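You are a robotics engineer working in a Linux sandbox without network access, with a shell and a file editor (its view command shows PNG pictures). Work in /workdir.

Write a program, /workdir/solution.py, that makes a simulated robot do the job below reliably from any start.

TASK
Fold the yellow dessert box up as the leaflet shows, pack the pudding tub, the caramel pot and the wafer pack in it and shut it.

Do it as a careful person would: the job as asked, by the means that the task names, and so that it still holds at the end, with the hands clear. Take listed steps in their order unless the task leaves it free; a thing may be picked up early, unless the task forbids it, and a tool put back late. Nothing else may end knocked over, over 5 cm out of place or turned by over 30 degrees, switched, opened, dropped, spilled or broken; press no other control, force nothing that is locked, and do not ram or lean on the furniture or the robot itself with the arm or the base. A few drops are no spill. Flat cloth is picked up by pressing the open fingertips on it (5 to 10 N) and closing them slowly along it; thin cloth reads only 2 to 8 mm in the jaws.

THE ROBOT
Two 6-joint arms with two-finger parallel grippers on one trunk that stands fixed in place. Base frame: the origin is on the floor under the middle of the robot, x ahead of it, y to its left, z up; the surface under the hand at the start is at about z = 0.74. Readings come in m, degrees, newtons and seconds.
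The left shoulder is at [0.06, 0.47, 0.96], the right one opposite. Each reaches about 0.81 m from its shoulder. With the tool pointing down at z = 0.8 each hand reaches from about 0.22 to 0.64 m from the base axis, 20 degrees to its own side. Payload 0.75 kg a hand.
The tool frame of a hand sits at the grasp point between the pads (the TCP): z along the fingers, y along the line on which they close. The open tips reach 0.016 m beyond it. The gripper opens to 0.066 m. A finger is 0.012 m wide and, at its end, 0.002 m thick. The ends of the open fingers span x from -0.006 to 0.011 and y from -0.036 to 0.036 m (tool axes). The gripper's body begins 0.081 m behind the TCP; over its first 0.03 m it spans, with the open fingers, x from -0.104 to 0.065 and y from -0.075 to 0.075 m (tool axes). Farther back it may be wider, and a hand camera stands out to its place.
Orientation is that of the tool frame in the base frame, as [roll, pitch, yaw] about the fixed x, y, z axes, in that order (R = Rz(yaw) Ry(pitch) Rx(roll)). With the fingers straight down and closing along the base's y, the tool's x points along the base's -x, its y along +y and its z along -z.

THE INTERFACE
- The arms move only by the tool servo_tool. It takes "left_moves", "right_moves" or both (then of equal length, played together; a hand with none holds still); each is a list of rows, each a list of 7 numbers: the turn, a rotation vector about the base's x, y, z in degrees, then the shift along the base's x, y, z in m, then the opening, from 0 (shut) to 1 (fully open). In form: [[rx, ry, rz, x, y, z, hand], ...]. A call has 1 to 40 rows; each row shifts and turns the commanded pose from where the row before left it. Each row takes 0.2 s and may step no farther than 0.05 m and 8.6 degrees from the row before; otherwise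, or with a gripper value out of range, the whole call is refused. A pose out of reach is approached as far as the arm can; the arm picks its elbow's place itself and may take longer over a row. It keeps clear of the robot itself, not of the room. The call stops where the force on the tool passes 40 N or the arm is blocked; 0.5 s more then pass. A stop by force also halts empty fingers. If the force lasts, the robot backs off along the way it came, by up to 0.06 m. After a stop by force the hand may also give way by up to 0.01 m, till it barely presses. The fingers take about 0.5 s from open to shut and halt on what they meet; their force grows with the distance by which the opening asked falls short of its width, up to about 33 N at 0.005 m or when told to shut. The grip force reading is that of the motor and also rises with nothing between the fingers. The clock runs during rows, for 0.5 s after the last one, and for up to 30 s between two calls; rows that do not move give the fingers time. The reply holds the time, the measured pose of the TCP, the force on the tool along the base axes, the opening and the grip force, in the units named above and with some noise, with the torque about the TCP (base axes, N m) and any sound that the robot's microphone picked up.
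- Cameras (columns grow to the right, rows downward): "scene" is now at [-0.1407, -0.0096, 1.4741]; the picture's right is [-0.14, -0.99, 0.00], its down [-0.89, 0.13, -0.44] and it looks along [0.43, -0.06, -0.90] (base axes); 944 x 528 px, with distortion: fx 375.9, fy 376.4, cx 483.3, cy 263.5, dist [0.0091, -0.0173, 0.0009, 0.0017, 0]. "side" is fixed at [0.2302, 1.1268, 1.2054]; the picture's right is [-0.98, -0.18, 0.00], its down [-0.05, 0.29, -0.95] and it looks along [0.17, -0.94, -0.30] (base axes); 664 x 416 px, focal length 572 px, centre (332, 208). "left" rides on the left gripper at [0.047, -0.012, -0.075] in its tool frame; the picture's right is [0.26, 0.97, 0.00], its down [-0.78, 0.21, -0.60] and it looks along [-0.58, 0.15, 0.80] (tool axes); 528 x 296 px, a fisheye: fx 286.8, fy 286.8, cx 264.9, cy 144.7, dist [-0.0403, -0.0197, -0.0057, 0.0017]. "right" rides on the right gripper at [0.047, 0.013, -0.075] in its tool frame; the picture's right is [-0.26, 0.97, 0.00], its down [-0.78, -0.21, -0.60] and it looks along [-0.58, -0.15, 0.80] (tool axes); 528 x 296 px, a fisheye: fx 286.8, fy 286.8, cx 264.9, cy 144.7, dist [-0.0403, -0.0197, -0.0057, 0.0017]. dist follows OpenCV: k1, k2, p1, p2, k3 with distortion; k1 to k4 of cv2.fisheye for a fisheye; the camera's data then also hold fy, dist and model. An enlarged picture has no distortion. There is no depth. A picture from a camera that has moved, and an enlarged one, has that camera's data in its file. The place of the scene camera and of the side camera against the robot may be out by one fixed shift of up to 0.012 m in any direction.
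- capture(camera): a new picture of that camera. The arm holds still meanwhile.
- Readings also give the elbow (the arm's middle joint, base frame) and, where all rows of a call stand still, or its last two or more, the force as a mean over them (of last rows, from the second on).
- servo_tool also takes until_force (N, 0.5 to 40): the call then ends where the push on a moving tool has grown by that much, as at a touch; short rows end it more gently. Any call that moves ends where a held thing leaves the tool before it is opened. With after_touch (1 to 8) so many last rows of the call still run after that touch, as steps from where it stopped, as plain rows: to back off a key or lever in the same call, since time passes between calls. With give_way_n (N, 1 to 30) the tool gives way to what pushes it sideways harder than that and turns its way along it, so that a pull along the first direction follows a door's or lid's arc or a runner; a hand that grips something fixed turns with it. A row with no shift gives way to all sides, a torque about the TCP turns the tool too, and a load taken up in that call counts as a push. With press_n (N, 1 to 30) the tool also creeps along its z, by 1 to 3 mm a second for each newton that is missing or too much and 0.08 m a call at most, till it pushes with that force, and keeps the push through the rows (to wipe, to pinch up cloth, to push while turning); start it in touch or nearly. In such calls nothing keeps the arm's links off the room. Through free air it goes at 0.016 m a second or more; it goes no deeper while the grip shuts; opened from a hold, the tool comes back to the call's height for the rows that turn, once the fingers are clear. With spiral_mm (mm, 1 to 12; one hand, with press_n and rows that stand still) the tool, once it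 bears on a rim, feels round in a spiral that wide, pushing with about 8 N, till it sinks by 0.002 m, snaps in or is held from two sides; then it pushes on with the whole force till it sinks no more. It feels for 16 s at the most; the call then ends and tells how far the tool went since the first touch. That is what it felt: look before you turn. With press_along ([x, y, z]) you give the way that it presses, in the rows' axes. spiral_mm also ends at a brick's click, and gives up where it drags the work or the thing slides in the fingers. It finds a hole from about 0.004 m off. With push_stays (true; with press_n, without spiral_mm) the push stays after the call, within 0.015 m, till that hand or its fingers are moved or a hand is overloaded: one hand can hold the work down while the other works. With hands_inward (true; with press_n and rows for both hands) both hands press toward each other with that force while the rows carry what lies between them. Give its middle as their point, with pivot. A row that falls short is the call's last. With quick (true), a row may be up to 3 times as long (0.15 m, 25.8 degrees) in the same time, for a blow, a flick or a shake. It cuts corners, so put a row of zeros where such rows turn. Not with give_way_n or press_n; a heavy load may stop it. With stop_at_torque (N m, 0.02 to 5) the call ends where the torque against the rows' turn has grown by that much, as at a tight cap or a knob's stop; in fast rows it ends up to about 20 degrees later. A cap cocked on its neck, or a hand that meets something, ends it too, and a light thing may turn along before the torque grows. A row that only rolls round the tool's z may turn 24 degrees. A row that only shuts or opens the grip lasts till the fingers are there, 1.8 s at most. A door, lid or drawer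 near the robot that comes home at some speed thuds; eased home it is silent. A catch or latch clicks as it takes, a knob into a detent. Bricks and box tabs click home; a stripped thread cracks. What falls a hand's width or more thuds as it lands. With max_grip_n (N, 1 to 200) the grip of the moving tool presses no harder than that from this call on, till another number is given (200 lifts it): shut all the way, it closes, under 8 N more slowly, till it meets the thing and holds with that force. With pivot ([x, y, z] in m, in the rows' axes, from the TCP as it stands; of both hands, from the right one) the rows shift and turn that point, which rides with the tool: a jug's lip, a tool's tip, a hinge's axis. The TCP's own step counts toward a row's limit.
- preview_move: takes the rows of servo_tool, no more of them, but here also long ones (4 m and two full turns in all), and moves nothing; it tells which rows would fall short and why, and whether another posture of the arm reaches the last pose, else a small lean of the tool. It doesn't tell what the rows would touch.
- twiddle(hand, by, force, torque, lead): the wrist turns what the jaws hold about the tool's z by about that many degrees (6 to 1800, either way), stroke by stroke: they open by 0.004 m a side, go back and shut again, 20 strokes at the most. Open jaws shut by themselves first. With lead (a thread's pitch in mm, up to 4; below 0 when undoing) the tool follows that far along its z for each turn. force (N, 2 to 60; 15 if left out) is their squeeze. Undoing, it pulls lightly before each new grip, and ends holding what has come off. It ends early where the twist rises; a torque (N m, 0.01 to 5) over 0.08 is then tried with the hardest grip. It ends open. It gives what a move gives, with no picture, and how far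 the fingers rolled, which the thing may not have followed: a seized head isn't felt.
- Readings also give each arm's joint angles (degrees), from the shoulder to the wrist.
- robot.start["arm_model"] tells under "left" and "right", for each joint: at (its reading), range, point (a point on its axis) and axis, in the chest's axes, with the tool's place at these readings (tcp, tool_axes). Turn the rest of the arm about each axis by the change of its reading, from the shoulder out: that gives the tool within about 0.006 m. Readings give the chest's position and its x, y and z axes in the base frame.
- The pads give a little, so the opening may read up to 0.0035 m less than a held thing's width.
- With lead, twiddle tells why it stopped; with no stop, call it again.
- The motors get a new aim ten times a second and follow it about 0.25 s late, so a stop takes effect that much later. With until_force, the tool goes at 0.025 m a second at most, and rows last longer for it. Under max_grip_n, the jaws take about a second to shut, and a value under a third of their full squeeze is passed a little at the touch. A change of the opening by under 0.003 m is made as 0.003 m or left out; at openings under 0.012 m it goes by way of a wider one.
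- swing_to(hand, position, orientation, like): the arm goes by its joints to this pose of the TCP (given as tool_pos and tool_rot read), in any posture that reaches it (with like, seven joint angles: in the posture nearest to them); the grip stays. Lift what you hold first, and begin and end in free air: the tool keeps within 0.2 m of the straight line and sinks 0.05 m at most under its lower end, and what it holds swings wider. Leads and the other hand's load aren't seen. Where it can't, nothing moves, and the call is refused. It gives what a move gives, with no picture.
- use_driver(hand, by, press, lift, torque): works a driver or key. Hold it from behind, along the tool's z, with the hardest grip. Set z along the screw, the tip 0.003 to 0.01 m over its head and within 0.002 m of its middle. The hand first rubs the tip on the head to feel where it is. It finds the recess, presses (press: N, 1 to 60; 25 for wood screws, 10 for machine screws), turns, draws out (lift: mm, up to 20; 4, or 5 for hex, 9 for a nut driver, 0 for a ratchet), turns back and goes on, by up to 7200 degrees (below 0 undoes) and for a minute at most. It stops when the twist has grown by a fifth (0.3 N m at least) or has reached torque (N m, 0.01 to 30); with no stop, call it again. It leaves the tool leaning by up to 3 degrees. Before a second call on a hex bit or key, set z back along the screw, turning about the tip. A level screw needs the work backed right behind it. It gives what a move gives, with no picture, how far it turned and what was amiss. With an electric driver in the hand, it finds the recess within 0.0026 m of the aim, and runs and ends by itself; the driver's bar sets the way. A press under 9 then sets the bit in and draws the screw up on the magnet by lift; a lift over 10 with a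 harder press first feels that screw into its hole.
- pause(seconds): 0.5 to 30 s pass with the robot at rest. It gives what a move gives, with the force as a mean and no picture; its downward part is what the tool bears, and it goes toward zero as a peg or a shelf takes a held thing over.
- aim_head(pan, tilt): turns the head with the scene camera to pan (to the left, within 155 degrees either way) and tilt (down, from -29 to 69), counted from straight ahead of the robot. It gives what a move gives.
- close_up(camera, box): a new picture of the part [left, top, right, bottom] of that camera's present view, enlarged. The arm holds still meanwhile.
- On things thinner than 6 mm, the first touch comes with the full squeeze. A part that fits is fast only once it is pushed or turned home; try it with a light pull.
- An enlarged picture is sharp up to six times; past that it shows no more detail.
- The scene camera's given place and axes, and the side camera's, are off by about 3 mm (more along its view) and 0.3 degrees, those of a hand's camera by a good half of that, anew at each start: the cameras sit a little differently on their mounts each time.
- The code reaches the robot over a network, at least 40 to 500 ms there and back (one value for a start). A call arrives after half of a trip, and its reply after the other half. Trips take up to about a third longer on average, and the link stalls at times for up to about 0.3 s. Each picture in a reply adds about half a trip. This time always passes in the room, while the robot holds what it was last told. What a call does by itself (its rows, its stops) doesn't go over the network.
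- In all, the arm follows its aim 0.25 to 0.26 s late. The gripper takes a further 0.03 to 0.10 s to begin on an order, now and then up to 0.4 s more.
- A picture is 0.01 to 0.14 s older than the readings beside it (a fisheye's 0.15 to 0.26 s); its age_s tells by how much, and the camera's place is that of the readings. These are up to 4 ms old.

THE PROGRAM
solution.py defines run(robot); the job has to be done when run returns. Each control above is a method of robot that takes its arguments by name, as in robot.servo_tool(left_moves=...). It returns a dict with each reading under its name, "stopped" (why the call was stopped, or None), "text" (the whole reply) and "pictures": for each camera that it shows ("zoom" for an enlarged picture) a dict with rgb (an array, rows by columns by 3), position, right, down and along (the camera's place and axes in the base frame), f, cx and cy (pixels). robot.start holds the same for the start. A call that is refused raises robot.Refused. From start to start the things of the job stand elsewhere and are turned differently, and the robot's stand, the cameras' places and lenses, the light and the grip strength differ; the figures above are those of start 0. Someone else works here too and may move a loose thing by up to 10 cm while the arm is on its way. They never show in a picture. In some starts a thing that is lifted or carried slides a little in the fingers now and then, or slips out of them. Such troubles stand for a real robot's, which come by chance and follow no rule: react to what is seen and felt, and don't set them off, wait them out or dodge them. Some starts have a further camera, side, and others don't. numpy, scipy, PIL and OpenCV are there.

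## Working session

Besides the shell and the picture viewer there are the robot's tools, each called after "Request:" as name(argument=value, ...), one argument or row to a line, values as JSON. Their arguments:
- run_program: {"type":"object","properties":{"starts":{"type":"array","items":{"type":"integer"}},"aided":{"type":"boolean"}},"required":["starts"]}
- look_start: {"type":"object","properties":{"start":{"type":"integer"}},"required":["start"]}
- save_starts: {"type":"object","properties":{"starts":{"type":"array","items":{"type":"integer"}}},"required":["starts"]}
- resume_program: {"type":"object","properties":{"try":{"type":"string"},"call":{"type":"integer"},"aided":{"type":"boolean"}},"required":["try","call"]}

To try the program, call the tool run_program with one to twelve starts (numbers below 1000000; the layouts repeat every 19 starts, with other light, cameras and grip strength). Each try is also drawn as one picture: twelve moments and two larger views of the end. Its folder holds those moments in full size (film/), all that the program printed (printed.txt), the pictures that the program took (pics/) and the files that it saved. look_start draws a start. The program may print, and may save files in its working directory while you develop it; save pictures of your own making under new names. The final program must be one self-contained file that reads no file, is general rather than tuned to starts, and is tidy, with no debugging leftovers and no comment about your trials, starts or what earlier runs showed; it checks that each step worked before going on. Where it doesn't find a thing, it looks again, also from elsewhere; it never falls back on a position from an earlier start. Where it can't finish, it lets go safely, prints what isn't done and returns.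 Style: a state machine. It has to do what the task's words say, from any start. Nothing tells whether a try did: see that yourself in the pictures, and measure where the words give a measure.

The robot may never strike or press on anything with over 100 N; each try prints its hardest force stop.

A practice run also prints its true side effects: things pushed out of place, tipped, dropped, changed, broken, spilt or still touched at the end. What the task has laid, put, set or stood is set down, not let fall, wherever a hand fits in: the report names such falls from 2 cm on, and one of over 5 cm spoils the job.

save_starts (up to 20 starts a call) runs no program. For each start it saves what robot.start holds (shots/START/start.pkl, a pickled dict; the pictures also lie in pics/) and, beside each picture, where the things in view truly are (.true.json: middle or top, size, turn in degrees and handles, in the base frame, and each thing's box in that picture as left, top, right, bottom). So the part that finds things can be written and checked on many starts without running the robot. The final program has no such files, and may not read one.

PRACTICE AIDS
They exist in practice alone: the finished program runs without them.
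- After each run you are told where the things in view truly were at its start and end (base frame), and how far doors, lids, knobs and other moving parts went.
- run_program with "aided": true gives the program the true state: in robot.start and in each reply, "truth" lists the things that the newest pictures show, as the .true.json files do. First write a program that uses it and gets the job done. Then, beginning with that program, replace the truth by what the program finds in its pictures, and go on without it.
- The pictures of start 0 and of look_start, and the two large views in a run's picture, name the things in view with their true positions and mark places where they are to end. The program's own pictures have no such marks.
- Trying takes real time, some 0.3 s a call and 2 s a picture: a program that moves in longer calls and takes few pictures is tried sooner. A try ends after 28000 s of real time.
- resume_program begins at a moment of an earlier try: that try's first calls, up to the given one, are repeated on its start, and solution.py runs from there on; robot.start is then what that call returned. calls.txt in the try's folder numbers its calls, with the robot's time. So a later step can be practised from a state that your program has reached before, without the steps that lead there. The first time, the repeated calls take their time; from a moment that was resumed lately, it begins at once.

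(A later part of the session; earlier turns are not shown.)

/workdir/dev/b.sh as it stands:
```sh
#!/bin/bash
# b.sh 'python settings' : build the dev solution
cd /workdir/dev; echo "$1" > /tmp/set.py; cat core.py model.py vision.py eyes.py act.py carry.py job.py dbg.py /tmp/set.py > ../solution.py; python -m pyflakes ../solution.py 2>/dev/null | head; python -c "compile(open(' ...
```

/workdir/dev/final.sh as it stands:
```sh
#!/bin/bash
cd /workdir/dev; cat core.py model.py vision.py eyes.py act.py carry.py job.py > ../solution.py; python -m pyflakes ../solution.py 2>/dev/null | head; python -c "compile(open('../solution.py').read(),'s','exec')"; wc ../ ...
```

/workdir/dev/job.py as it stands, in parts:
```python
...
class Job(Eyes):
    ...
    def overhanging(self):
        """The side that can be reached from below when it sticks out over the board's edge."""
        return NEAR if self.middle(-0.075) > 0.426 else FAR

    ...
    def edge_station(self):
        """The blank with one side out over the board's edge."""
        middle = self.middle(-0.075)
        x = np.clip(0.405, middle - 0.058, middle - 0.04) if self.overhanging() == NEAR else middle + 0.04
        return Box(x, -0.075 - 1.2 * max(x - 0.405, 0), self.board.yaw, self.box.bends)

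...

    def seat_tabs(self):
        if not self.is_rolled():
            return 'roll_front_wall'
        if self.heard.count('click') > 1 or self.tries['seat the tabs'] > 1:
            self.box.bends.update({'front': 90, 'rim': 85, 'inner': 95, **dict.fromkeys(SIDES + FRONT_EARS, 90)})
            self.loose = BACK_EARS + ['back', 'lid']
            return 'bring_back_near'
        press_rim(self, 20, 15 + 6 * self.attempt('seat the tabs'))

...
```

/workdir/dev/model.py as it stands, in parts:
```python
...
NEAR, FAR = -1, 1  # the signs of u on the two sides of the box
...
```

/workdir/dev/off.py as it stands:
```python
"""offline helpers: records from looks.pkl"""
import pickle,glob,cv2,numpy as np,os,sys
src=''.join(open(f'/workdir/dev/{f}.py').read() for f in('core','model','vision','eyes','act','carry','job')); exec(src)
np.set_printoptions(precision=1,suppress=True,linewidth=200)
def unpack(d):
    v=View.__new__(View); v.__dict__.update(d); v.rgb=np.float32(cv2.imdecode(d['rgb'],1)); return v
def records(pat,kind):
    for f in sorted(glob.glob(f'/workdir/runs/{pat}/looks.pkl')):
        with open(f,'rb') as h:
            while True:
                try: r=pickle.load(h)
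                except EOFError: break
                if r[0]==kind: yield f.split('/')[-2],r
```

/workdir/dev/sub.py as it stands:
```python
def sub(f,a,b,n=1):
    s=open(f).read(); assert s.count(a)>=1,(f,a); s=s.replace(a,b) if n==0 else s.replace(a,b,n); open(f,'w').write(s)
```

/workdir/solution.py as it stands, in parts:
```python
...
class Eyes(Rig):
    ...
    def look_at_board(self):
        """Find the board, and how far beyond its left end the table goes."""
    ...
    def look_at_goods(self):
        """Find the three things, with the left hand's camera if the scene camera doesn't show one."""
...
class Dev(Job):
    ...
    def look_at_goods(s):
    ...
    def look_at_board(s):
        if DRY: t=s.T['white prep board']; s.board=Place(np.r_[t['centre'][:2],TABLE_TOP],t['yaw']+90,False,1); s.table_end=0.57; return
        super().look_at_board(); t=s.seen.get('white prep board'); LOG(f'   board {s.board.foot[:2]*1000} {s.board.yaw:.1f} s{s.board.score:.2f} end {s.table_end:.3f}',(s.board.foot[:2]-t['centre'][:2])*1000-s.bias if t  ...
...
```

```bash
cd /workdir; for k in 29 45 48 64; do echo "-- $k"; grep -v "hand:\|board\|cal bias\|clear\|^     " runs/080_start$k/log.txt | cut -c1-200; done
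```

```text
-- 29
[41] survey 0.428 -0.169 0.3 
[106] overhang 0.392 -0.080 1.1 
[144] calibrate_again 0.392 -0.079 1.1  Sn=0 Sf=0
[155] prime_side 0.395 -0.077 -1.4  Sn=0 Sf=6
[169] fold_sides 0.388 -0.075 -0.4  Sn=77 Sf=7 FEf=-1 FEn=-10 BEf=-1 BEn=-9
[183] fold_sides 0.380 -0.075 -1.0  Sn=77 Sf=77 FEf=-10 FEn=-11 BEf=-10 BEn=-10
[201] fold_back_ears 0.371 -0.073 0.1  Sn=66 Sf=66 FEf=-10 FEn=-9 BEf=78 BEn=77
END done 202 473
-- 45
[41] survey 0.433 -0.170 0.5 
[115] overhang 0.400 -0.083 0.8 
> slide the blank over the edge 1
[122] overhang 0.396 -0.077 0.2 
[160] calibrate_again 0.396 -0.075 0.4  Sn=0 Sf=0
[171] prime_side 0.400 -0.073 -2.2  Sn=1 Sf=8
> slide the blank over the edge 2
[177] overhang 0.404 -0.075 -0.5  Sn=1 Sf=8 FEf=0 FEn=1 BEf=-1 BEn=1
> slide the blank over the edge 3
[184] overhang 0.389 -0.074 0.1  Sn=0 Sf=7 FEf=1 FEn=0 BEf=-1 BEn=1
[198] fold_sides 0.384 -0.074 1.1  Sn=79 Sf=8 FEf=-0 FEn=-12 BEf=-1 BEn=-12
[211] fold_sides 0.376 -0.073 0.5  Sn=79 Sf=78 FEf=-9 FEn=-12 BEf=-10 BEn=-11
[225] fold_back_ears 0.372 -0.073 1.2  Sn=69 Sf=64 FEf=-7 FEn=-11 BEf=78 BEn=81
END done 226 599
-- 48
[41] survey 0.428 -0.172 0.3 
[100] overhang 0.469 -0.157 -1.5 
[138] calibrate_again 0.469 -0.157 -1.4  Sn=0 Sf=0
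[151] prime_side 0.462 -0.152 -3.7  Sn=8 Sf=1
   ! 160 row 5 (right hand):  40 N  l@[-20  40   3] e[-2  2  2] F[-2  4  0] g0.0 r@[ 29 -34  29] e[ 73  -4 -20] F[-17  -6   3] g66.0
[164] fold_sides 0.449 -0.148 -3.6  Sn=8 Sf=4 FEf=-1 FEn=-1 BEf=-1 BEn=0
> slide the blank over the edge 1
[170] overhang 0.473 -0.157 -3.2  Sn=8 Sf=4 FEf=-1 FEn=-0 BEf=-1 BEn=0
> slide the blank over the edge 2
[177] overhang 0.469 -0.153 -1.7  Sn=8 Sf=4 FEf=-0 FEn=-1 BEf=-1 BEn=1
> fold side 1 1
[192] fold_sides 0.455 -0.153 -3.2  Sn=8 Sf=78 FEf=-10 FEn=1 BEf=-11 BEn=1
[203] fold_sides 0.448 -0.149 -1.5  Sn=79 Sf=77 FEf=-9 FEn=-13 BEf=-10 BEn=-13
[218] fold_back_ears 0.439 -0.146 -0.7  Sn=71 Sf=65 FEf=-7 FEn=-14 BEf=75 BEn=79
END done 219 565
-- 64
[41] survey 0.432 -0.169 0.5 
[114] overhang 0.474 -0.159 -0.8 
[152] calibrate_again 0.474 -0.159 -0.7  Sn=0 Sf=0
[165] prime_side 0.469 -0.156 -3.2  Sn=7 Sf=0
[177] fold_sides 0.461 -0.155 -3.9  Sn=7 Sf=78 FEf=-7 FEn=-1 BEf=-9 BEn=1
[190] fold_sides 0.455 -0.152 -2.5  Sn=78 Sf=77 FEf=-8 FEn=-10 BEf=-10 BEn=-11
[204] fold_back_ears 0.449 -0.150 -1.9  Sn=67 Sf=63 FEf=-8 FEn=-10 BEf=78 BEn=78
END done 205 480
```

```bash
cd /workdir/dev; python - <<'EOF'
from sub import sub
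sub('job.py',"""        x = np.clip(0.405, middle - 0.058, middle - 0.04) if self.overhanging() == NEAR else middle + 0.04
""","""        x = np.clip(0.405, middle - 0.058, middle - 0.04) if self.overhanging() == NEAR else np.clip(0.445, middle + 0.042, middle + 0.05)
""")
EOF
python - <<'EOF'
from off import *
for k in (42,45,31,49,55,40):
    print(k,[f"{r[2][:6]}:{r[6]['bends']['rim']:.0f}" for run,r in records(f'077_start{k}','box') if r[6] and r[6]['bends']['rim']>30], [l.strip()[:40] for l in open(f'/workdir/runs/077_start{k}/log.txt') if '~' in l])
EOF
```

```text
42 ['bring_:79', 'pack:79', 'pack:79', 'pack:79', 'shut_l:81', 'shut_l:81'] ['~ 257 click, click']
45 ['roll_f:81', 'bring_:81', 'pack:81', 'pack:81', 'pack:81', 'shut_l:81', 'shut_l:81'] ['~ 262 click, click']
31 ['roll_f:80', 'bring_:86', 'pack:86', 'pack:86', 'pack:86', 'shut_l:86', 'shut_l:86'] ['~ 244 click, click']
49 ['bring_:81', 'pack:81', 'pack:81', 'pack:81', 'shut_l:84', 'shut_l:84'] ['~ 250 click, click']
55 ['roll_f:80', 'bring_:89', 'pack:89', 'pack:89', 'pack:89', 'shut_l:89', 'shut_l:89'] ['~ 266 click, click']
40 ['bring_:85', 'pack:85', 'pack:85', 'pack:85', 'shut_l:85', 'shut_l:85'] ['~ 264 click, click']
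```

```bash
cd /workdir/dev; python - <<'EOF'
from sub import sub
sub('job.py',"""    def seat_tabs(self):
""","""    def seat_tabs(self):
        \"\"\"The rim is pressed level, and once more and harder unless both tabs have been heard to click.\"\"\"
""")
sub('job.py',"if self.heard.count('click') > 1 or self.tries['seat the tabs'] > 1:","if self.tries['seat the tabs'] >= (1 if self.heard.count('click') > 1 else 2):")
EOF
./b.sh "pass"; N=14 PH=45 ./dry.sh "0 14 10 6" | grep -v "fold_wings l:FORCE"; ./final.sh; python unused.py; awk 'length>140{print FNR": "length}' ../solution.py; sed -n '/^# ---- Job/,$p' ../solution.py | sed -n '1,175p'
```

```text
-- 0
HIT shut_lid r:Fl=0@2,-87,75 r:L=0@2,-84,67 l:Fl=1@0,57,72
The box is folded, packed and shut.
done 381 {'seat the tabs': 2, 'fold wing -1': 2, 'fold wing 1': 2}
-- 14
HIT shut_lid r:Fl=0@2,-87,75 r:L=0@2,-84,67 l:Fl=1@0,57,72
The box is folded, packed and shut.
done 424 {'clear space': 3, 'seat the tabs': 2, 'fold wing -1': 2, 'fold wing 1': 2}
-- 10
HIT clear_space l:FORCE=3@162,299,78
HIT prime_side l:deck=-4@-119,29,12
HIT prime_side l:deck=4@-137,29,57
HIT fold_sides r:deck=-2@-118,-37,13
HIT shut_lid r:Fl=0@2,-87,75 r:L=0@2,-84,67 l:Fl=1@0,57,72
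The box is folded, packed and shut.
done 424 {'clear space': 3, 'seat the tabs': 2, 'fold wing -1': 2, 'fold wing 1': 2}
-- 6
HIT prime_side l:FORCE=1@-69,32,141
HIT fold_wings r:Fl=0@-72,-153,107
HIT fold_wings r:Fl=0@79,-156,103
HIT shut_lid r:Fl=0@2,-80,64 r:L=0@2,-85,68 l:Fl=1@0,57,72
The box is folded, packed and shut.
done 380 {'seat the tabs': 2, 'fold wing -1': 2, 'fold wing 1': 2}
 1922 12276 96196 ../solution.py
undefined set()
# ---- Job ----

class GiveUp(Exception):
    """A step has failed too often."""


SIDES = [('side', NEAR), ('side', FAR)]
FRONT_EARS = [('front ear', FAR), ('front ear', NEAR)]
BACK_EARS = [('back ear', FAR), ('back ear', NEAR)]
WINGS = [('wing', NEAR), ('wing', FAR)]


class Job(Eyes):
    """The state machine. A state judges by the last look whether its step is done, and then returns the next state.
    Otherwise it acts and returns nothing: the hands let go, the robot looks, and the same state judges again."""

    NEED_ROOM = 'overhang', 'bring_front_near', 'fold_front_ears', 'raise_front_wall', 'bring_tray_near'

    def __init__(self, robot):
        super().__init__(robot)
        self.state, self.interrupted = 'survey', None
        self.tries, self.reviewed, self.calibrations = collections.Counter(), False, 0

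    def work(self):
        try:
            while self.state != 'done':
                self.step()
            print('The box is folded, packed and shut.')
        except GiveUp as reason:
            print(f'Not done: {self.state.replace("_", " ")} and all that follows ({reason}).')
            with contextlib.suppress(Setback):
                self.withdraw()

    def step(self):
        """Run the present state once. After a setback, or a picture that makes no sense, it is run again on a new look."""
        try:
            if not self.reviewed:
                self.review()
            if self.state in self.NEED_ROOM and self.in_the_way():
                self.state, self.interrupted = 'clear_space', self.state
            self.reviewed = False
            following = getattr(self, self.state)()
            if following:
                self.state, self.reviewed = following, True
        except (Setback, ValueError, IndexError, cv2.error) as setback:
            print(f'{self.state}: {setback}')
            self.attempt('recover', 25)

    def attempt(self, what, limit=4):
        """Count a try at something, and tell how many went before it."""
        self.tries[what] += 1
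        if self.tries[what] > limit:
            raise GiveUp(f'{limit} tries to {what} were not enough')
        return self.tries[what] - 1

    def withdraw(self):
        with contextlib.suppress(Setback):
            let_go(self, self.left, self.right)
        park(self, self.left, self.right)

    def review(self):
        """Take the hands away and see how things stand."""
        self.withdraw()
        if self.board:
            self.look_at_box()
            if self.state in ('clear_space', 'pack', *self.NEED_ROOM):
                self.look_at_goods()

    def slack_creases(self, creases, least):
        """Those of the creases that are bent by less than they should be."""
        return [crease for crease in creases if self.box.bends[crease] < least]

    def middle(self, y):
        """The x of the board's middle line at a y."""
        return self.board.foot[0] - np.tan(np.radians(self.board.yaw)) * (y - self.board.foot[1])

    def overhanging(self):
        """The side that can be reached from below when it sticks out over the board's edge."""
        return NEAR if self.middle(-0.075) > 0.426 else FAR

    def is_at(self, goal, dx, dy, turned=5):
        return abs(self.box.x - goal.x) < dx and abs(self.box.y - goal.y) < dy and abs(self.box.yaw - goal.yaw) < turned

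    def station(self, x, y):
        """The box at a working place, but farther off if the board is, and then farther left to stay in the left hand's reach."""
        farther = max(self.middle(y) - 0.465, 0)
        return Box(x + farther, y + 0.9 * farther, 0, self.box.bends)

    def edge_station(self):
        """The blank with one side out over the board's edge."""
        middle = self.middle(-0.075)
        x = np.clip(0.405, middle - 0.058, middle - 0.04) if self.overhanging() == NEAR else np.clip(0.445, middle + 0.042, middle + 0.05)
        return Box(x, -0.075 - 1.2 * max(x - 0.405, 0), self.board.yaw, self.box.bends)

    def back_station(self):
        """The box at the place where the right hand reaches all of its lid."""
        return Box(max(0.41, self.middle(-0.07) - 0.08), -0.067, 1, self.box.bends)

    def room(self):
        """The y up to which the folding takes room."""
        return self.station(0.4, -0.022).y + 0.21

    def in_the_way(self):
        return [name for name, place in self.goods.items() if GOODS[name].surface(place)[:, 1].min() < self.room()]

    def overhangs(self, roughly=False):
        """Whether the blank is at the board's edge; the more tries that has taken, the less exact it has to be."""
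        ease = max(self.tries['slide the blank over the edge'] / 3, 1) + roughly
        far_enough = abs(self.on_board(self.box.at(0, 0))[0]) > (0.031 if roughly else 0.034)
        return far_enough and self.is_at(self.edge_station(), 0.007 * ease, 0.014 * ease, 3 * ease)

    def is_rolled(self):
        return self.box.bends['front'] > 76 and self.box.bends['rim'] + self.box.bends['inner'] > 150

    def is_packed(self, name):
        place = self.goods[name]
        extent = np.abs(self.box.measure(GOODS[name].surface(place))[:, :2]).max(0)
        return not place.lying and (extent < (84, 52)).all() and np.linalg.norm(self.box.measure(place.foot)[:2] - SLOTS[name]) < 12

    def is_tucked(self):
        """Only a flap that is behind the front wall holds the lid this low."""
        return self.box.bends['back'] > 78 and self.box.bends['back'] + self.box.bends['lid'] > 160

    def set_aside(self, names):
        """Set one of these things aside, or else one that stands close to them. If there is no way to, they are looked for anew."""
        distance = {name: np.linalg.norm(place.foot - self.goods[names[0]].foot) for name, place in self.goods.items()}
        close = [name for name in sorted(distance, key=distance.get) if name not in names and distance[name] < 0.12]
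        if not any(Transfer(self, name).set_aside() for name in names + close):
            del self.goods[names[0]]
            raise Setback(f'there is no way to take the {names[0]}')

    def slide_blank(self, goal):
        """Slide the blank by its base, or turn it by its lid if it is mainly askew."""
        if self.is_at(goal, 0.02, 0.025, 90) and abs(self.box.yaw - goal.yaw) > 3:
            drag(self, Box(self.box.x, self.box.y, goal.yaw, self.box.bends), -190)
        else:
            drag(self, goal, -10)

    # The states, in their order.

    def survey(self):
        if self.board:
            return 'clear_space'
        self.attempt('find the box')
        self.search_blank()
        self.calibrate()
        self.look_at_board()
        self.look_at_goods()

    def clear_space(self):
        """The three things must not stand where the blank is slid and folded."""
        if not self.in_the_way():
            return self.interrupted or 'overhang'
        self.attempt('clear space', 12)
        self.set_aside(sorted(self.in_the_way(), key=lambda name: -self.goods[name].foot[1]))

    def overhang(self):
        """Flat card cannot be taken off the board, so one side is slid out over the board's edge."""
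        if self.overhangs():
            return 'calibrate_again'
        self.attempt('slide the blank over the edge', 9)
        self.slide_blank(self.edge_station())

    def calibrate_again(self):
        """The blank now lies where the hands will work, which is where their errors matter."""
        if self.loose:
            return 'prime_side'
        self.attempt('calibrate', 3)
        self.calibrate()
        self.look_at_board()
        self.loose = list(SIDES)

    def prime_side(self):
        s = -self.overhanging()
        if self.box.bends['side', s] > 5:
```

```bash
cd /workdir/dev; python - <<'EOF'
from sub import sub
sub('job.py',"        self.tries, self.reviewed, self.calibrations = collections.Counter(), False, 0\n","        self.tries, self.reviewed = collections.Counter(), False\n")
sub('job.py',"        self.look_at_board()\n        self.look_at_goods()\n","        self.look_at_board()\n")
sub('job.py',"if self.state in ('clear_space', 'pack', *self.NEED_ROOM):","if self.state in ('survey', 'clear_space', 'pack', *self.NEED_ROOM):")
EOF
./b.sh "pass"; N=14 PH=45 ./dry.sh "7 18" | grep -v "fold_wings l:FORCE"; ./final.sh; python unused.py; grep -n "truth\|open(\|pickle\|DEV" ../solution.py; cp ../solution.py /workdir/dev/final_v1.txt; md5sum ../solution.py
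```

```text
-- 7
HIT prime_side l:deck=-4@-119,29,12
HIT prime_side l:deck=4@-137,29,57
HIT fold_sides r:deck=-2@-118,-37,13
HIT shut_lid r:Fl=0@2,-87,75 r:L=0@2,-84,67 l:Fl=1@0,57,72
The box is folded, packed and shut.
done 424 {'clear space': 3, 'seat the tabs': 2, 'fold wing -1': 2, 'fold wing 1': 2}
-- 18
HIT prime_side l:FORCE=1@-62,34,153
HIT fold_sides r:hand=8@-31,-39,43
HIT shut_lid r:Fl=0@2,-80,64 r:L=0@2,-85,68 l:Fl=1@0,57,72
The box is folded, packed and shut.
done 423 {'clear space': 3, 'seat the tabs': 2, 'fold wing -1': 2, 'fold wing 1': 2}
 1921 12274 96155 ../solution.py
undefined set()
3349dd929591a448eb4e6330ec0e44ac  ../solution.py
```

Request:
run_program(
  starts=[96,98,101,104,108,111,113,105,102,109,100,112],
)

```text
start 96: the program ran to its end; ended at 1130 s after 478 calls; force stops 0; side effects: none; picture: runs/081_start96/film.png
truly, at the start (base frame, m): yellow dessert box middle [0.442, -0.135, 0.757], turned 179.0 degrees; pudding tub middle [0.34, 0.157, 0.772], turned -145.0 degrees; yellow dessert box inside top [0.442, -0.137, 0.759], turned 179.0 degrees; caramel pot middle [0.569, 0.185, 0.772], turned -88.0 degrees; wafer pack middle [0.444, 0.1, 0.772], turned -139.0 degrees; yellow dessert box right front ear middle [0.327, -0.042, 0.757], turned to -0.0 degrees (shut 90.0, open 0.0); yellow dessert box right side middle [0.326, -0.134, 0.757], turned to 0.0 degrees (shut 90.0, open 0.0); yellow dessert box right back ear middle [0.325, -0.224, 0.757], turned to 0.0 degrees (shut 90.0, open 0.0); yellow dessert box front wall middle [0.443, -0.045, 0.757], turned to -0.0 degrees (shut 90.0, open 0.0); yellow dessert box inner wall middle [0.444, 0.01, 0.757], turned to 0.0 degrees (shut 90.0,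 open 0.0); yellow dessert box wall top middle [0.443, -0.017, 0.757], turned to -0.0 degrees (shut 90.0, open 0.0); white prep board middle [0.442, -0.137, 0.748], turned -91.0 degrees; yellow dessert box back wall middle [0.441, -0.226, 0.757], turned to -0.0 degrees (shut 90.0, open 0.0); yellow dessert box right lid wing middle [0.335, -0.313, 0.757], turned to 0.0 degrees (shut 90.0, open 0.0); yellow dessert box lid middle [0.44, -0.312, 0.757], turned to 0.0 degrees (shut 90.0, open 0.0); yellow dessert box left front ear middle [0.559, -0.044, 0.757], turned to -0.0 degrees (shut 90.0, open 0.0)
truly, at the end (base frame, m): yellow dessert box middle [0.383, 0.008, 0.757], turned -180.0 degrees; pudding tub middle [0.338, 0.002, 0.775], turned -143.0 degrees; yellow dessert box inside top [0.383, 0.007, 0.759], turned -180.0 degrees; caramel pot middle [0.387, -0.02, 0.775], turned -86.0 degrees; wafer pack middle [0.431, -0.005, 0.775], turned -89.0 degrees; white prep board middle [0.442, -0.137, 0.748], turned -91.0 degrees; yellow dessert box wall top middle [0.382, 0.072, 0.806], turned to 87.7 degrees (shut 90.0, open 0.0); yellow dessert box right front ear middle [0.32, 0.071, 0.782], turned to 89.6 degrees (shut 90.0, open 0.0); yellow dessert box front wall middle [0.382, 0.075, 0.782], turned to 89.4 degrees (shut 90.0, open 0.0); yellow dessert box inner wall middle [0.382, 0.068, 0.782], turned to 91.5 degrees (shut 90.0, open 0.0); yellow dessert box lid flap middle [0.383, 0.064, 0.78], turned to 84.6 degrees (shut 90.0, open 0.0); yellow dessert box right back ear middle [0.319, -0.055, 0.782], turned to 89.8 degrees (shut 90.0, open 0.0); yellow dessert box back wall middle [0.384, -0.059, 0.782], turned to 87.6 degrees (shut 90.0, open 0.0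); yellow dessert box left front ear middle [0.445, 0.072, 0.782], turned to 89.6 degrees (shut 90.0, open 0.0)
truly, parts that move: yellow dessert box right front ear turns from 90 (shut) to 0 (open) degrees: -0 at the start, -27.9 to 141.3 on the way, 89.6 at the end; yellow dessert box right side turns from 90 (shut) to 0 (open) degrees: 0 at the start, 0 to 147 on the way, 89.8 at the end; yellow dessert box right back ear turns from 90 (shut) to 0 (open) degrees: 0 at the start, -27.9 to 169 on the way, 89.8 at the end; yellow dessert box front wall turns from 90 (shut) to 0 (open) degrees: -0 at the start, -0 to 90.9 on the way, 89.4 at the end; yellow dessert box inner wall turns from 90 (shut) to 0 (open) degrees: 0 at the start, 0 to 109.5 on the way, 91.5 at the end; yellow dessert box wall top turns from 90 (shut) to 0 (open) degrees: -0 at the start, -0 to 96.6 on the way, 87.7 at the end; yellow dessert box back wall turns from 90 (shut) to 0 (open) degrees: -0 at the start, -3.3 to 90.7 on the way, 87.6 at the end; yellow dessert box right lid wing turns from 90 (shut) to 0 (open) degrees: 0 at the start, -0.1 to 172 on the way, 91.9 at the end
pack: the caramel pot is no longer where it was
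The box is folded, packed and shut.

start 98: the program ran to its end; ended at 1098 s after 434 calls; force stops 0; side effects: none; picture: runs/081_start98/film.png
truly, at the start (base frame, m): yellow dessert box middle [0.445, -0.038, 0.757], turned -179.0 degrees; pudding tub middle [0.307, 0.147, 0.772], turned -135.0 degrees; yellow dessert box inside top [0.445, -0.04, 0.759], turned -179.0 degrees; caramel pot middle [0.568, 0.239, 0.772], turned 138.0 degrees; wafer pack middle [0.409, 0.225, 0.772], turned 167.0 degrees; yellow dessert box right side middle [0.329, -0.039, 0.757], turned to 0.0 degrees (shut 90.0, open 0.0); yellow dessert box right back ear middle [0.33, -0.13, 0.757], turned to 0.0 degrees (shut 90.0, open 0.0); yellow dessert box right front ear middle [0.328, 0.053, 0.757], turned to -0.0 degrees (shut 90.0, open 0.0); yellow dessert box inner wall middle [0.443, 0.107, 0.757], turned to 0.0 degrees (shut 90.0, open 0.0); yellow dessert box right lid wing middle [0.342, -0.218, 0.757], turned to 0.0 degrees (shut 90.0, open 0.0); yellow dessert box back wall middle [0.446, -0.129, 0.757], turned to -0.0 degrees (shut 90.0, open 0.0); yellow dessert box wall top middle [0.444, 0.08, 0.757], turned to -0.0 degrees (shut 90.0, open 0.0); white prep board middle [0.445, -0.04, 0.748], turned -89.0 degrees; yellow dessert box front wall middle [0.444, 0.053, 0.757], turned to -0.0 degrees (shut 90.0, open 0.0); yellow dessert box lid middle [0.447, -0.214, 0.757], turned to 0.0 degrees (shut 90.0, open 0.0); yellow dessert box left front ear middle [0.559, 0.056, 0.757], turned to -0.0 degrees (shut 90.0, open 0.0)
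truly, at the end (base frame, m): yellow dessert box middle [0.392, 0.002, 0.757], turned -180.0 degrees; pudding tub middle [0.345, -0.001, 0.775], turned -106.0 degrees; yellow dessert box inside top [0.392, 0.0, 0.759], turned -180.0 degrees; caramel pot middle [0.393, -0.024, 0.775], turned 138.0 degrees; wafer pack middle [0.44, -0.007, 0.775], turned -90.0 degrees; yellow dessert box wall top middle [0.391, 0.065, 0.806], turned to 85.2 degrees (shut 90.0, open 0.0); yellow dessert box right front ear middle [0.329, 0.065, 0.782], turned to 89.6 degrees (shut 90.0, open 0.0); yellow dessert box front wall middle [0.391, 0.069, 0.782], turned to 89.4 degrees (shut 90.0, open 0.0); yellow dessert box right back ear middle [0.328, -0.062, 0.782], turned to 90.4 degrees (shut 90.0, open 0.0); yellow dessert box inner wall middle [0.392, 0.062, 0.782], turned to 93.9 degrees (shut 90.0, open 0.0); yellow dessert box back wall middle [0.393, -0.066, 0.782], turned to 87.5 degrees (shut 90.0, open 0.0); yellow dessert box lid flap middle [0.392, 0.057, 0.784], turned to 86.2 degrees (shut 90.0, open 0.0); yellow dessert box left front ear middle [0.454, 0.066, 0.782], turned to 89.6 degrees (shut 90.0, open 0.0); yellow dessert box left back ear middle [0.457, -0.061, 0.782], turned to 90.4 degrees (shut 90.0, open 0.0)
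truly, parts that move: yellow dessert box right side turns from 90 (shut) to 0 (open) degrees: 0 at the start, 0 to 147.4 on the way, 89.8 at the end; yellow dessert box right back ear turns from 90 (shut) to 0 (open) degrees: 0 at the start, -28.8 to 172 on the way, 90.4 at the end; yellow dessert box right front ear turns from 90 (shut) to 0 (open) degrees: -0 at the start, -28.9 to 137.9 on the way, 89.6 at the end; yellow dessert box inner wall turns from 90 (shut) to 0 (open) degrees: 0 at the start, 0 to 109.7 on the way, 93.9 at the end; yellow dessert box right lid wing turns from 90 (shut) to 0 (open) degrees: 0 at the start, -1.6 to 172 on the way, 92.9 at the end; yellow dessert box back wall turns from 90 (shut) to 0 (open) degrees: -0 at the start, -3.4 to 90.7 on the way, 87.5 at the end; yellow dessert box wall top turns from 90 (shut) to 0 (open) degrees: -0 at the start, -0 to 96.8 on the way, 85.2 at the end; yellow dessert box front wall turns from 90 (shut) to 0 (open) degrees: -0 at the start, -0 to 90.7 on the way, 89.4 at the end
The box is folded, packed and shut.

start 101: the program ran to its end; ended at 1192 s after 454 calls; force stops 0; side effects: none; picture: runs/081_start101/film.png
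truly, at the start (base frame, m): yellow dessert box middle [0.497, -0.063, 0.757], turned -180.0 degrees; pudding tub middle [0.426, 0.154, 0.772], turned -130.0 degrees; yellow dessert box inside top [0.497, -0.064, 0.759], turned -180.0 degrees; caramel pot middle [0.588, 0.296, 0.772], turned 57.0 degrees; wafer pack middle [0.445, 0.28, 0.772], turned -143.0 degrees; yellow dessert box right side middle [0.381, -0.063, 0.757], turned to 0.0 degrees (shut 90.0, open 0.0); yellow dessert box right front ear middle [0.381, 0.029, 0.757], turned to -0.0 degrees (shut 90.0, open 0.0); yellow dessert box right back ear middle [0.382, -0.153, 0.757], turned to 0.0 degrees (shut 90.0, open 0.0); white prep board middle [0.497, -0.064, 0.748], turned -90.0 degrees; yellow dessert box front wall middle [0.496, 0.028, 0.757], turned to -0.0 degrees (shut 90.0, open 0.0); yellow dessert box back wall middle [0.497, -0.153, 0.757], turned to -0.0 degrees (shut 90.0, open 0.0); yellow dessert box wall top middle [0.496, 0.056, 0.757], turned to -0.0 degrees (shut 90.0, open 0.0); yellow dessert box right lid wing middle [0.392, -0.242, 0.757], turned to 0.0 degrees (shut 90.0, open 0.0); yellow dessert box inner wall middle [0.496, 0.083, 0.757], turned to 0.0 degrees (shut 90.0, open 0.0); yellow dessert box lid middle [0.497, -0.239, 0.757], turned to 0.0 degrees (shut 90.0, open 0.0); yellow dessert box left side middle [0.612, -0.062, 0.757], turned to 0.0 degrees (shut 90.0, open 0.0)
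truly, at the end (base frame, m): yellow dessert box middle [0.418, 0.03, 0.757], turned 180.0 degrees; pudding tub middle [0.367, 0.028, 0.775], turned -163.0 degrees; yellow dessert box inside top [0.418, 0.028, 0.759], turned 180.0 degrees; caramel pot middle [0.416, 0.003, 0.775], turned 58.0 degrees; wafer pack middle [0.463, 0.023, 0.775], turned -89.0 degrees; yellow dessert box right front ear middle [0.355, 0.093, 0.782], turned to 89.6 degrees (shut 90.0, open 0.0); yellow dessert box wall top middle [0.418, 0.093, 0.806], turned to 84.3 degrees (shut 90.0, open 0.0); yellow dessert box front wall middle [0.418, 0.097, 0.782], turned to 89.4 degrees (shut 90.0, open 0.0); yellow dessert box inner wall middle [0.418, 0.089, 0.783], turned to 94.8 degrees (shut 90.0, open 0.0); yellow dessert box lid flap middle [0.418, 0.085, 0.782], turned to 85.4 degrees (shut 90.0, open 0.0); yellow dessert box left front ear middle [0.48, 0.093, 0.782], turned to 89.6 degrees (shut 90.0, open 0.0); yellow dessert box right back ear middle [0.353, -0.033, 0.782], turned to 90.4 degrees (shut 90.0, open 0.0); yellow dessert box back wall middle [0.417, -0.038, 0.782], turned to 87.6 degrees (shut 90.0, open 0.0)
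truly, parts that move: yellow dessert box right side turns from 90 (shut) to 0 (open) degrees: 0 at the start, -0.4 to 146.1 on the way, 89.7 at the end; yellow dessert box right front ear turns from 90 (shut) to 0 (open) degrees: -0 at the start, -26.4 to 139.4 on the way, 89.6 at the end; yellow dessert box right back ear turns from 90 (shut) to 0 (open) degrees: 0 at the start, -26.3 to 172 on the way, 90.4 at the end; yellow dessert box front wall turns from 90 (shut) to 0 (open) degrees: -0 at the start, -0 to 91.2 on the way, 89.4 at the end; yellow dessert box back wall turns from 90 (shut) to 0 (open) degrees: -0 at the start, -3.4 to 90.7 on the way, 87.6 at the end; yellow dessert box wall top turns from 90 (shut) to 0 (open) degrees: -0 at the start, -0 to 96.7 on the way, 84.3 at the end; yellow dessert box right lid wing turns from 90 (shut) to 0 (open) degrees: 0 at the start, -0.3 to 172 on the way, 93.2 at the end; yellow dessert box inner wall turns from 90 (shut) to 0 (open) degrees: 0 at the start, 0 to 110.3 on the way, 94.8 at the end
The box is folded, packed and shut.

start 104: the program ran to its end; ended at 1043 s after 448 calls; force stops 0; side effects: none; picture: runs/081_start104/film.png
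truly, at the start (base frame, m): yellow dessert box middle [0.4, -0.078, 0.757], turned 180.0 degrees; pudding tub middle [0.28, 0.188, 0.772], turned 103.0 degrees; yellow dessert box inside top [0.4, -0.08, 0.759], turned 180.0 degrees; caramel pot middle [0.554, 0.21, 0.772], turned -40.0 degrees; wafer pack middle [0.472, 0.264, 0.772], turned -11.0 degrees; yellow dessert box right side middle [0.284, -0.078, 0.757], turned to 0.0 degrees (shut 90.0, open 0.0); yellow dessert box front wall middle [0.4, 0.012, 0.757], turned to -0.0 degrees (shut 90.0, open 0.0); yellow dessert box right front ear middle [0.284, 0.014, 0.757], turned to -0.0 degrees (shut 90.0, open 0.0); white prep board middle [0.4, -0.08, 0.748], turned -90.0 degrees; yellow dessert box wall top middle [0.4, 0.04, 0.757], turned to -0.0 degrees (shut 90.0, open 0.0); yellow dessert box inner wall middle [0.4, 0.067, 0.757], turned to 0.0 degrees (shut 90.0, open 0.0); yellow dessert box back wall middle [0.4, -0.169, 0.757], turned to -0.0 degrees (shut 90.0, open 0.0); yellow dessert box right back ear middle [0.285, -0.169, 0.757], turned to 0.0 degrees (shut 90.0, open 0.0); yellow dessert box left side middle [0.516, -0.078, 0.757], turned to 0.0 degrees (shut 90.0, open 0.0); yellow dessert box left front ear middle [0.516, 0.014, 0.757], turned to -0.0 degrees (shut 90.0, open 0.0); yellow dessert box left back ear middle [0.515, -0.169, 0.757], turned to 0.0 degrees (shut 90.0, open 0.0)
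truly, at the end (base frame, m): yellow dessert box middle [0.402, 0.005, 0.757], turned -180.0 degrees; pudding tub middle [0.352, 0.003, 0.775], turned 101.0 degrees; yellow dessert box inside top [0.402, 0.004, 0.759], turned -180.0 degrees; caramel pot middle [0.401, -0.017, 0.775], turned -40.0 degrees; wafer pack middle [0.45, -0.003, 0.775], turned 91.0 degrees; yellow dessert box wall top middle [0.401, 0.069, 0.806], turned to 88.0 degrees (shut 90.0, open 0.0); yellow dessert box right front ear middle [0.339, 0.068, 0.782], turned to 89.6 degrees (shut 90.0, open 0.0); yellow dessert box front wall middle [0.401, 0.072, 0.782], turned to 89.4 degrees (shut 90.0, open 0.0); yellow dessert box right back ear middle [0.338, -0.058, 0.782], turned to 89.4 degrees (shut 90.0, open 0.0); white prep board middle [0.4, -0.079, 0.748], turned -90.0 degrees; yellow dessert box back wall middle [0.402, -0.062, 0.782], turned to 87.5 degrees (shut 90.0, open 0.0); yellow dessert box inner wall middle [0.401, 0.065, 0.782], turned to 91.1 degrees (shut 90.0, open 0.0); yellow dessert box lid flap middle [0.401, 0.061, 0.782], turned to 85.6 degrees (shut 90.0, open 0.0); yellow dessert box left front ear middle [0.464, 0.069, 0.782], turned to 89.6 degrees (shut 90.0, open 0.0); yellow dessert box left back ear middle [0.467, -0.058, 0.782], turned to 89.4 degrees (shut 90.0, open 0.0)
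truly, parts that move: yellow dessert box right side turns from 90 (shut) to 0 (open) degrees: 0 at the start, 0 to 148 on the way, 89.8 at the end; yellow dessert box front wall turns from 90 (shut) to 0 (open) degrees: -0 at the start, -0 to 90.7 on the way, 89.4 at the end; yellow dessert box right front ear turns from 90 (shut) to 0 (open) degrees: -0 at the start, -31 to 143.4 on the way, 89.6 at the end; yellow dessert box wall top turns from 90 (shut) to 0 (open) degrees: -0 at the start, -0 to 96.7 on the way, 88 at the end; yellow dessert box inner wall turns from 90 (shut) to 0 (open) degrees: 0 at the start, 0 to 109.7 on the way, 91.1 at the end; yellow dessert box back wall turns from 90 (shut) to 0 (open) degrees: -0 at the start, -3.3 to 90.7 on the way, 87.5 at the end; yellow dessert box right back ear turns from 90 (shut) to 0 (open) degrees: 0 at the start, -30.9 to 171.5 on the way, 89.4 at the end; yellow dessert box left side turns from 90 (shut) to 0 (open) degrees: 0 at the start, 0 to 144.3 on the way, 89.8 at the end
The box is folded, packed and shut.

start 108: the program ran to its end; ended at 1119 s after 456 calls; force stops 0; side effects: none; picture: runs/081_start108/film.png
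truly, at the start (base frame, m): yellow dessert box middle [0.45, -0.278, 0.757], turned -180.0 degrees; pudding tub middle [0.402, 0.113, 0.772], turned -178.0 degrees; yellow dessert box inside top [0.45, -0.28, 0.759], turned -180.0 degrees; caramel pot middle [0.507, 0.073, 0.772], turned -94.0 degrees; wafer pack middle [0.548, 0.0, 0.772], turned -50.0 degrees; yellow dessert box right side middle [0.334, -0.278, 0.757], turned to 0.0 degrees (shut 90.0, open 0.0); yellow dessert box right front ear middle [0.335, -0.186, 0.757], turned to -0.0 degrees (shut 90.0, open 0.0); yellow dessert box front wall middle [0.45, -0.187, 0.757], turned to -0.0 degrees (shut 90.0, open 0.0); yellow dessert box right back ear middle [0.335, -0.368, 0.757], turned to 0.0 degrees (shut 90.0, open 0.0); yellow dessert box wall top middle [0.45, -0.16, 0.757], turned to -0.0 degrees (shut 90.0, open 0.0); white prep board middle [0.45, -0.28, 0.748], turned -90.0 degrees; yellow dessert box inner wall middle [0.45, -0.133, 0.757], turned to 0.0 degrees (shut 90.0, open 0.0); yellow dessert box back wall middle [0.45, -0.369, 0.757], turned to -0.0 degrees (shut 90.0, open 0.0); yellow dessert box right lid wing middle [0.345, -0.457, 0.757], turned to 0.0 degrees (shut 90.0, open 0.0); yellow dessert box left side middle [0.566, -0.278, 0.757], turned to 0.0 degrees (shut 90.0, open 0.0); yellow dessert box left front ear middle [0.566, -0.186, 0.757], turned to -0.0 degrees (shut 90.0, open 0.0)
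truly, at the end (base frame, m): yellow dessert box middle [0.39, 0.003, 0.757], turned -178.0 degrees; pudding tub middle [0.343, 0.001, 0.775], turned -176.0 degrees; yellow dessert box inside top [0.39, 0.001, 0.759], turned -178.0 degrees; caramel pot middle [0.393, -0.019, 0.775], turned -91.0 degrees; wafer pack middle [0.438, -0.005, 0.775], turned -88.0 degrees; white prep board middle [0.45, -0.28, 0.748], turned -90.0 degrees; yellow dessert box wall top middle [0.389, 0.066, 0.806], turned to 81.8 degrees (shut 90.0, open 0.0); yellow dessert box right front ear middle [0.326, 0.064, 0.782], turned to 89.6 degrees (shut 90.0, open 0.0); yellow dessert box front wall middle [0.388, 0.069, 0.782], turned to 89.5 degrees (shut 90.0, open 0.0); yellow dessert box right back ear middle [0.328, -0.062, 0.782], turned to 90.2 degrees (shut 90.0, open 0.0); yellow dessert box inner wall middle [0.389, 0.062, 0.783], turned to 97.2 degrees (shut 90.0, open 0.0); yellow dessert box back wall middle [0.392, -0.065, 0.782], turned to 87.5 degrees (shut 90.0, open 0.0); yellow dessert box lid flap middle [0.389, 0.058, 0.782], turned to 85.6 degrees (shut 90.0, open 0.0); yellow dessert box left front ear middle [0.451, 0.068, 0.782], turned to 89.6 degrees (shut 90.0, open 0.0)
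truly, parts that move: yellow dessert box right side turns from 90 (shut) to 0 (open) degrees: 0 at the start, -0.3 to 147.3 on the way, 89.8 at the end; yellow dessert box right front ear turns from 90 (shut) to 0 (open) degrees: -0 at the start, -28.6 to 140.5 on the way, 89.6 at the end; yellow dessert box front wall turns from 90 (shut) to 0 (open) degrees: -0 at the start, -0 to 90.8 on the way, 89.5 at the end; yellow dessert box right back ear turns from 90 (shut) to 0 (open) degrees: 0 at the start, -28.5 to 172 on the way, 90.2 at the end; yellow dessert box wall top turns from 90 (shut) to 0 (open) degrees: -0 at the start, -0 to 96.6 on the way, 81.8 at the end; yellow dessert box inner wall turns from 90 (shut) to 0 (open) degrees: 0 at the start, 0 to 109.6 on the way, 97.2 at the end; yellow dessert box back wall turns from 90 (shut) to 0 (open) degrees: -0 at the start, -0.7 to 90.7 on the way, 87.5 at the end; yellow dessert box right lid wing turns from 90 (shut) to 0 (open) degrees: 0 at the start, -0.4 to 172 on the way, 92.5 at the end
pack: the caramel pot is no longer where it was
The box is folded, packed and shut.

start 111: the program ran to its end; ended at 1181 s after 501 calls; force stops 0; side effects: none; picture: runs/081_start111/film.png
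truly, at the start (base frame, m): yellow dessert box middle [0.441, -0.11, 0.757], turned 180.0 degrees; pudding tub middle [0.354, 0.209, 0.772], turned 73.0 degrees; yellow dessert box inside top [0.441, -0.112, 0.759], turned 180.0 degrees; caramel pot middle [0.569, 0.117, 0.772], turned -13.0 degrees; wafer pack middle [0.552, 0.214, 0.772], turned 165.0 degrees; yellow dessert box right side middle [0.325, -0.109, 0.757], turned to 0.0 degrees (shut 90.0, open 0.0); yellow dessert box right back ear middle [0.325, -0.2, 0.757], turned to 0.0 degrees (shut 90.0, open 0.0); yellow dessert box right front ear middle [0.326, -0.017, 0.757], turned to -0.0 degrees (shut 90.0, open 0.0); yellow dessert box back wall middle [0.441, -0.201, 0.757], turned to -0.0 degrees (shut 90.0, open 0.0); yellow dessert box right lid wing middle [0.335, -0.289, 0.757], turned to 0.0 degrees (shut 90.0, open 0.0); white prep board middle [0.441, -0.112, 0.748], turned -90.0 degrees; yellow dessert box front wall middle [0.441, -0.019, 0.757], turned to -0.0 degrees (shut 90.0, open 0.0); yellow dessert box lid middle [0.44, -0.286, 0.757], turned to 0.0 degrees (shut 90.0, open 0.0); yellow dessert box wall top middle [0.441, 0.008, 0.757], turned to -0.0 degrees (shut 90.0, open 0.0); yellow dessert box inner wall middle [0.442, 0.035, 0.757], turned to 0.0 degrees (shut 90.0, open 0.0); yellow dessert box left side middle [0.557, -0.11, 0.757], turned to 0.0 degrees (shut 90.0, open 0.0)
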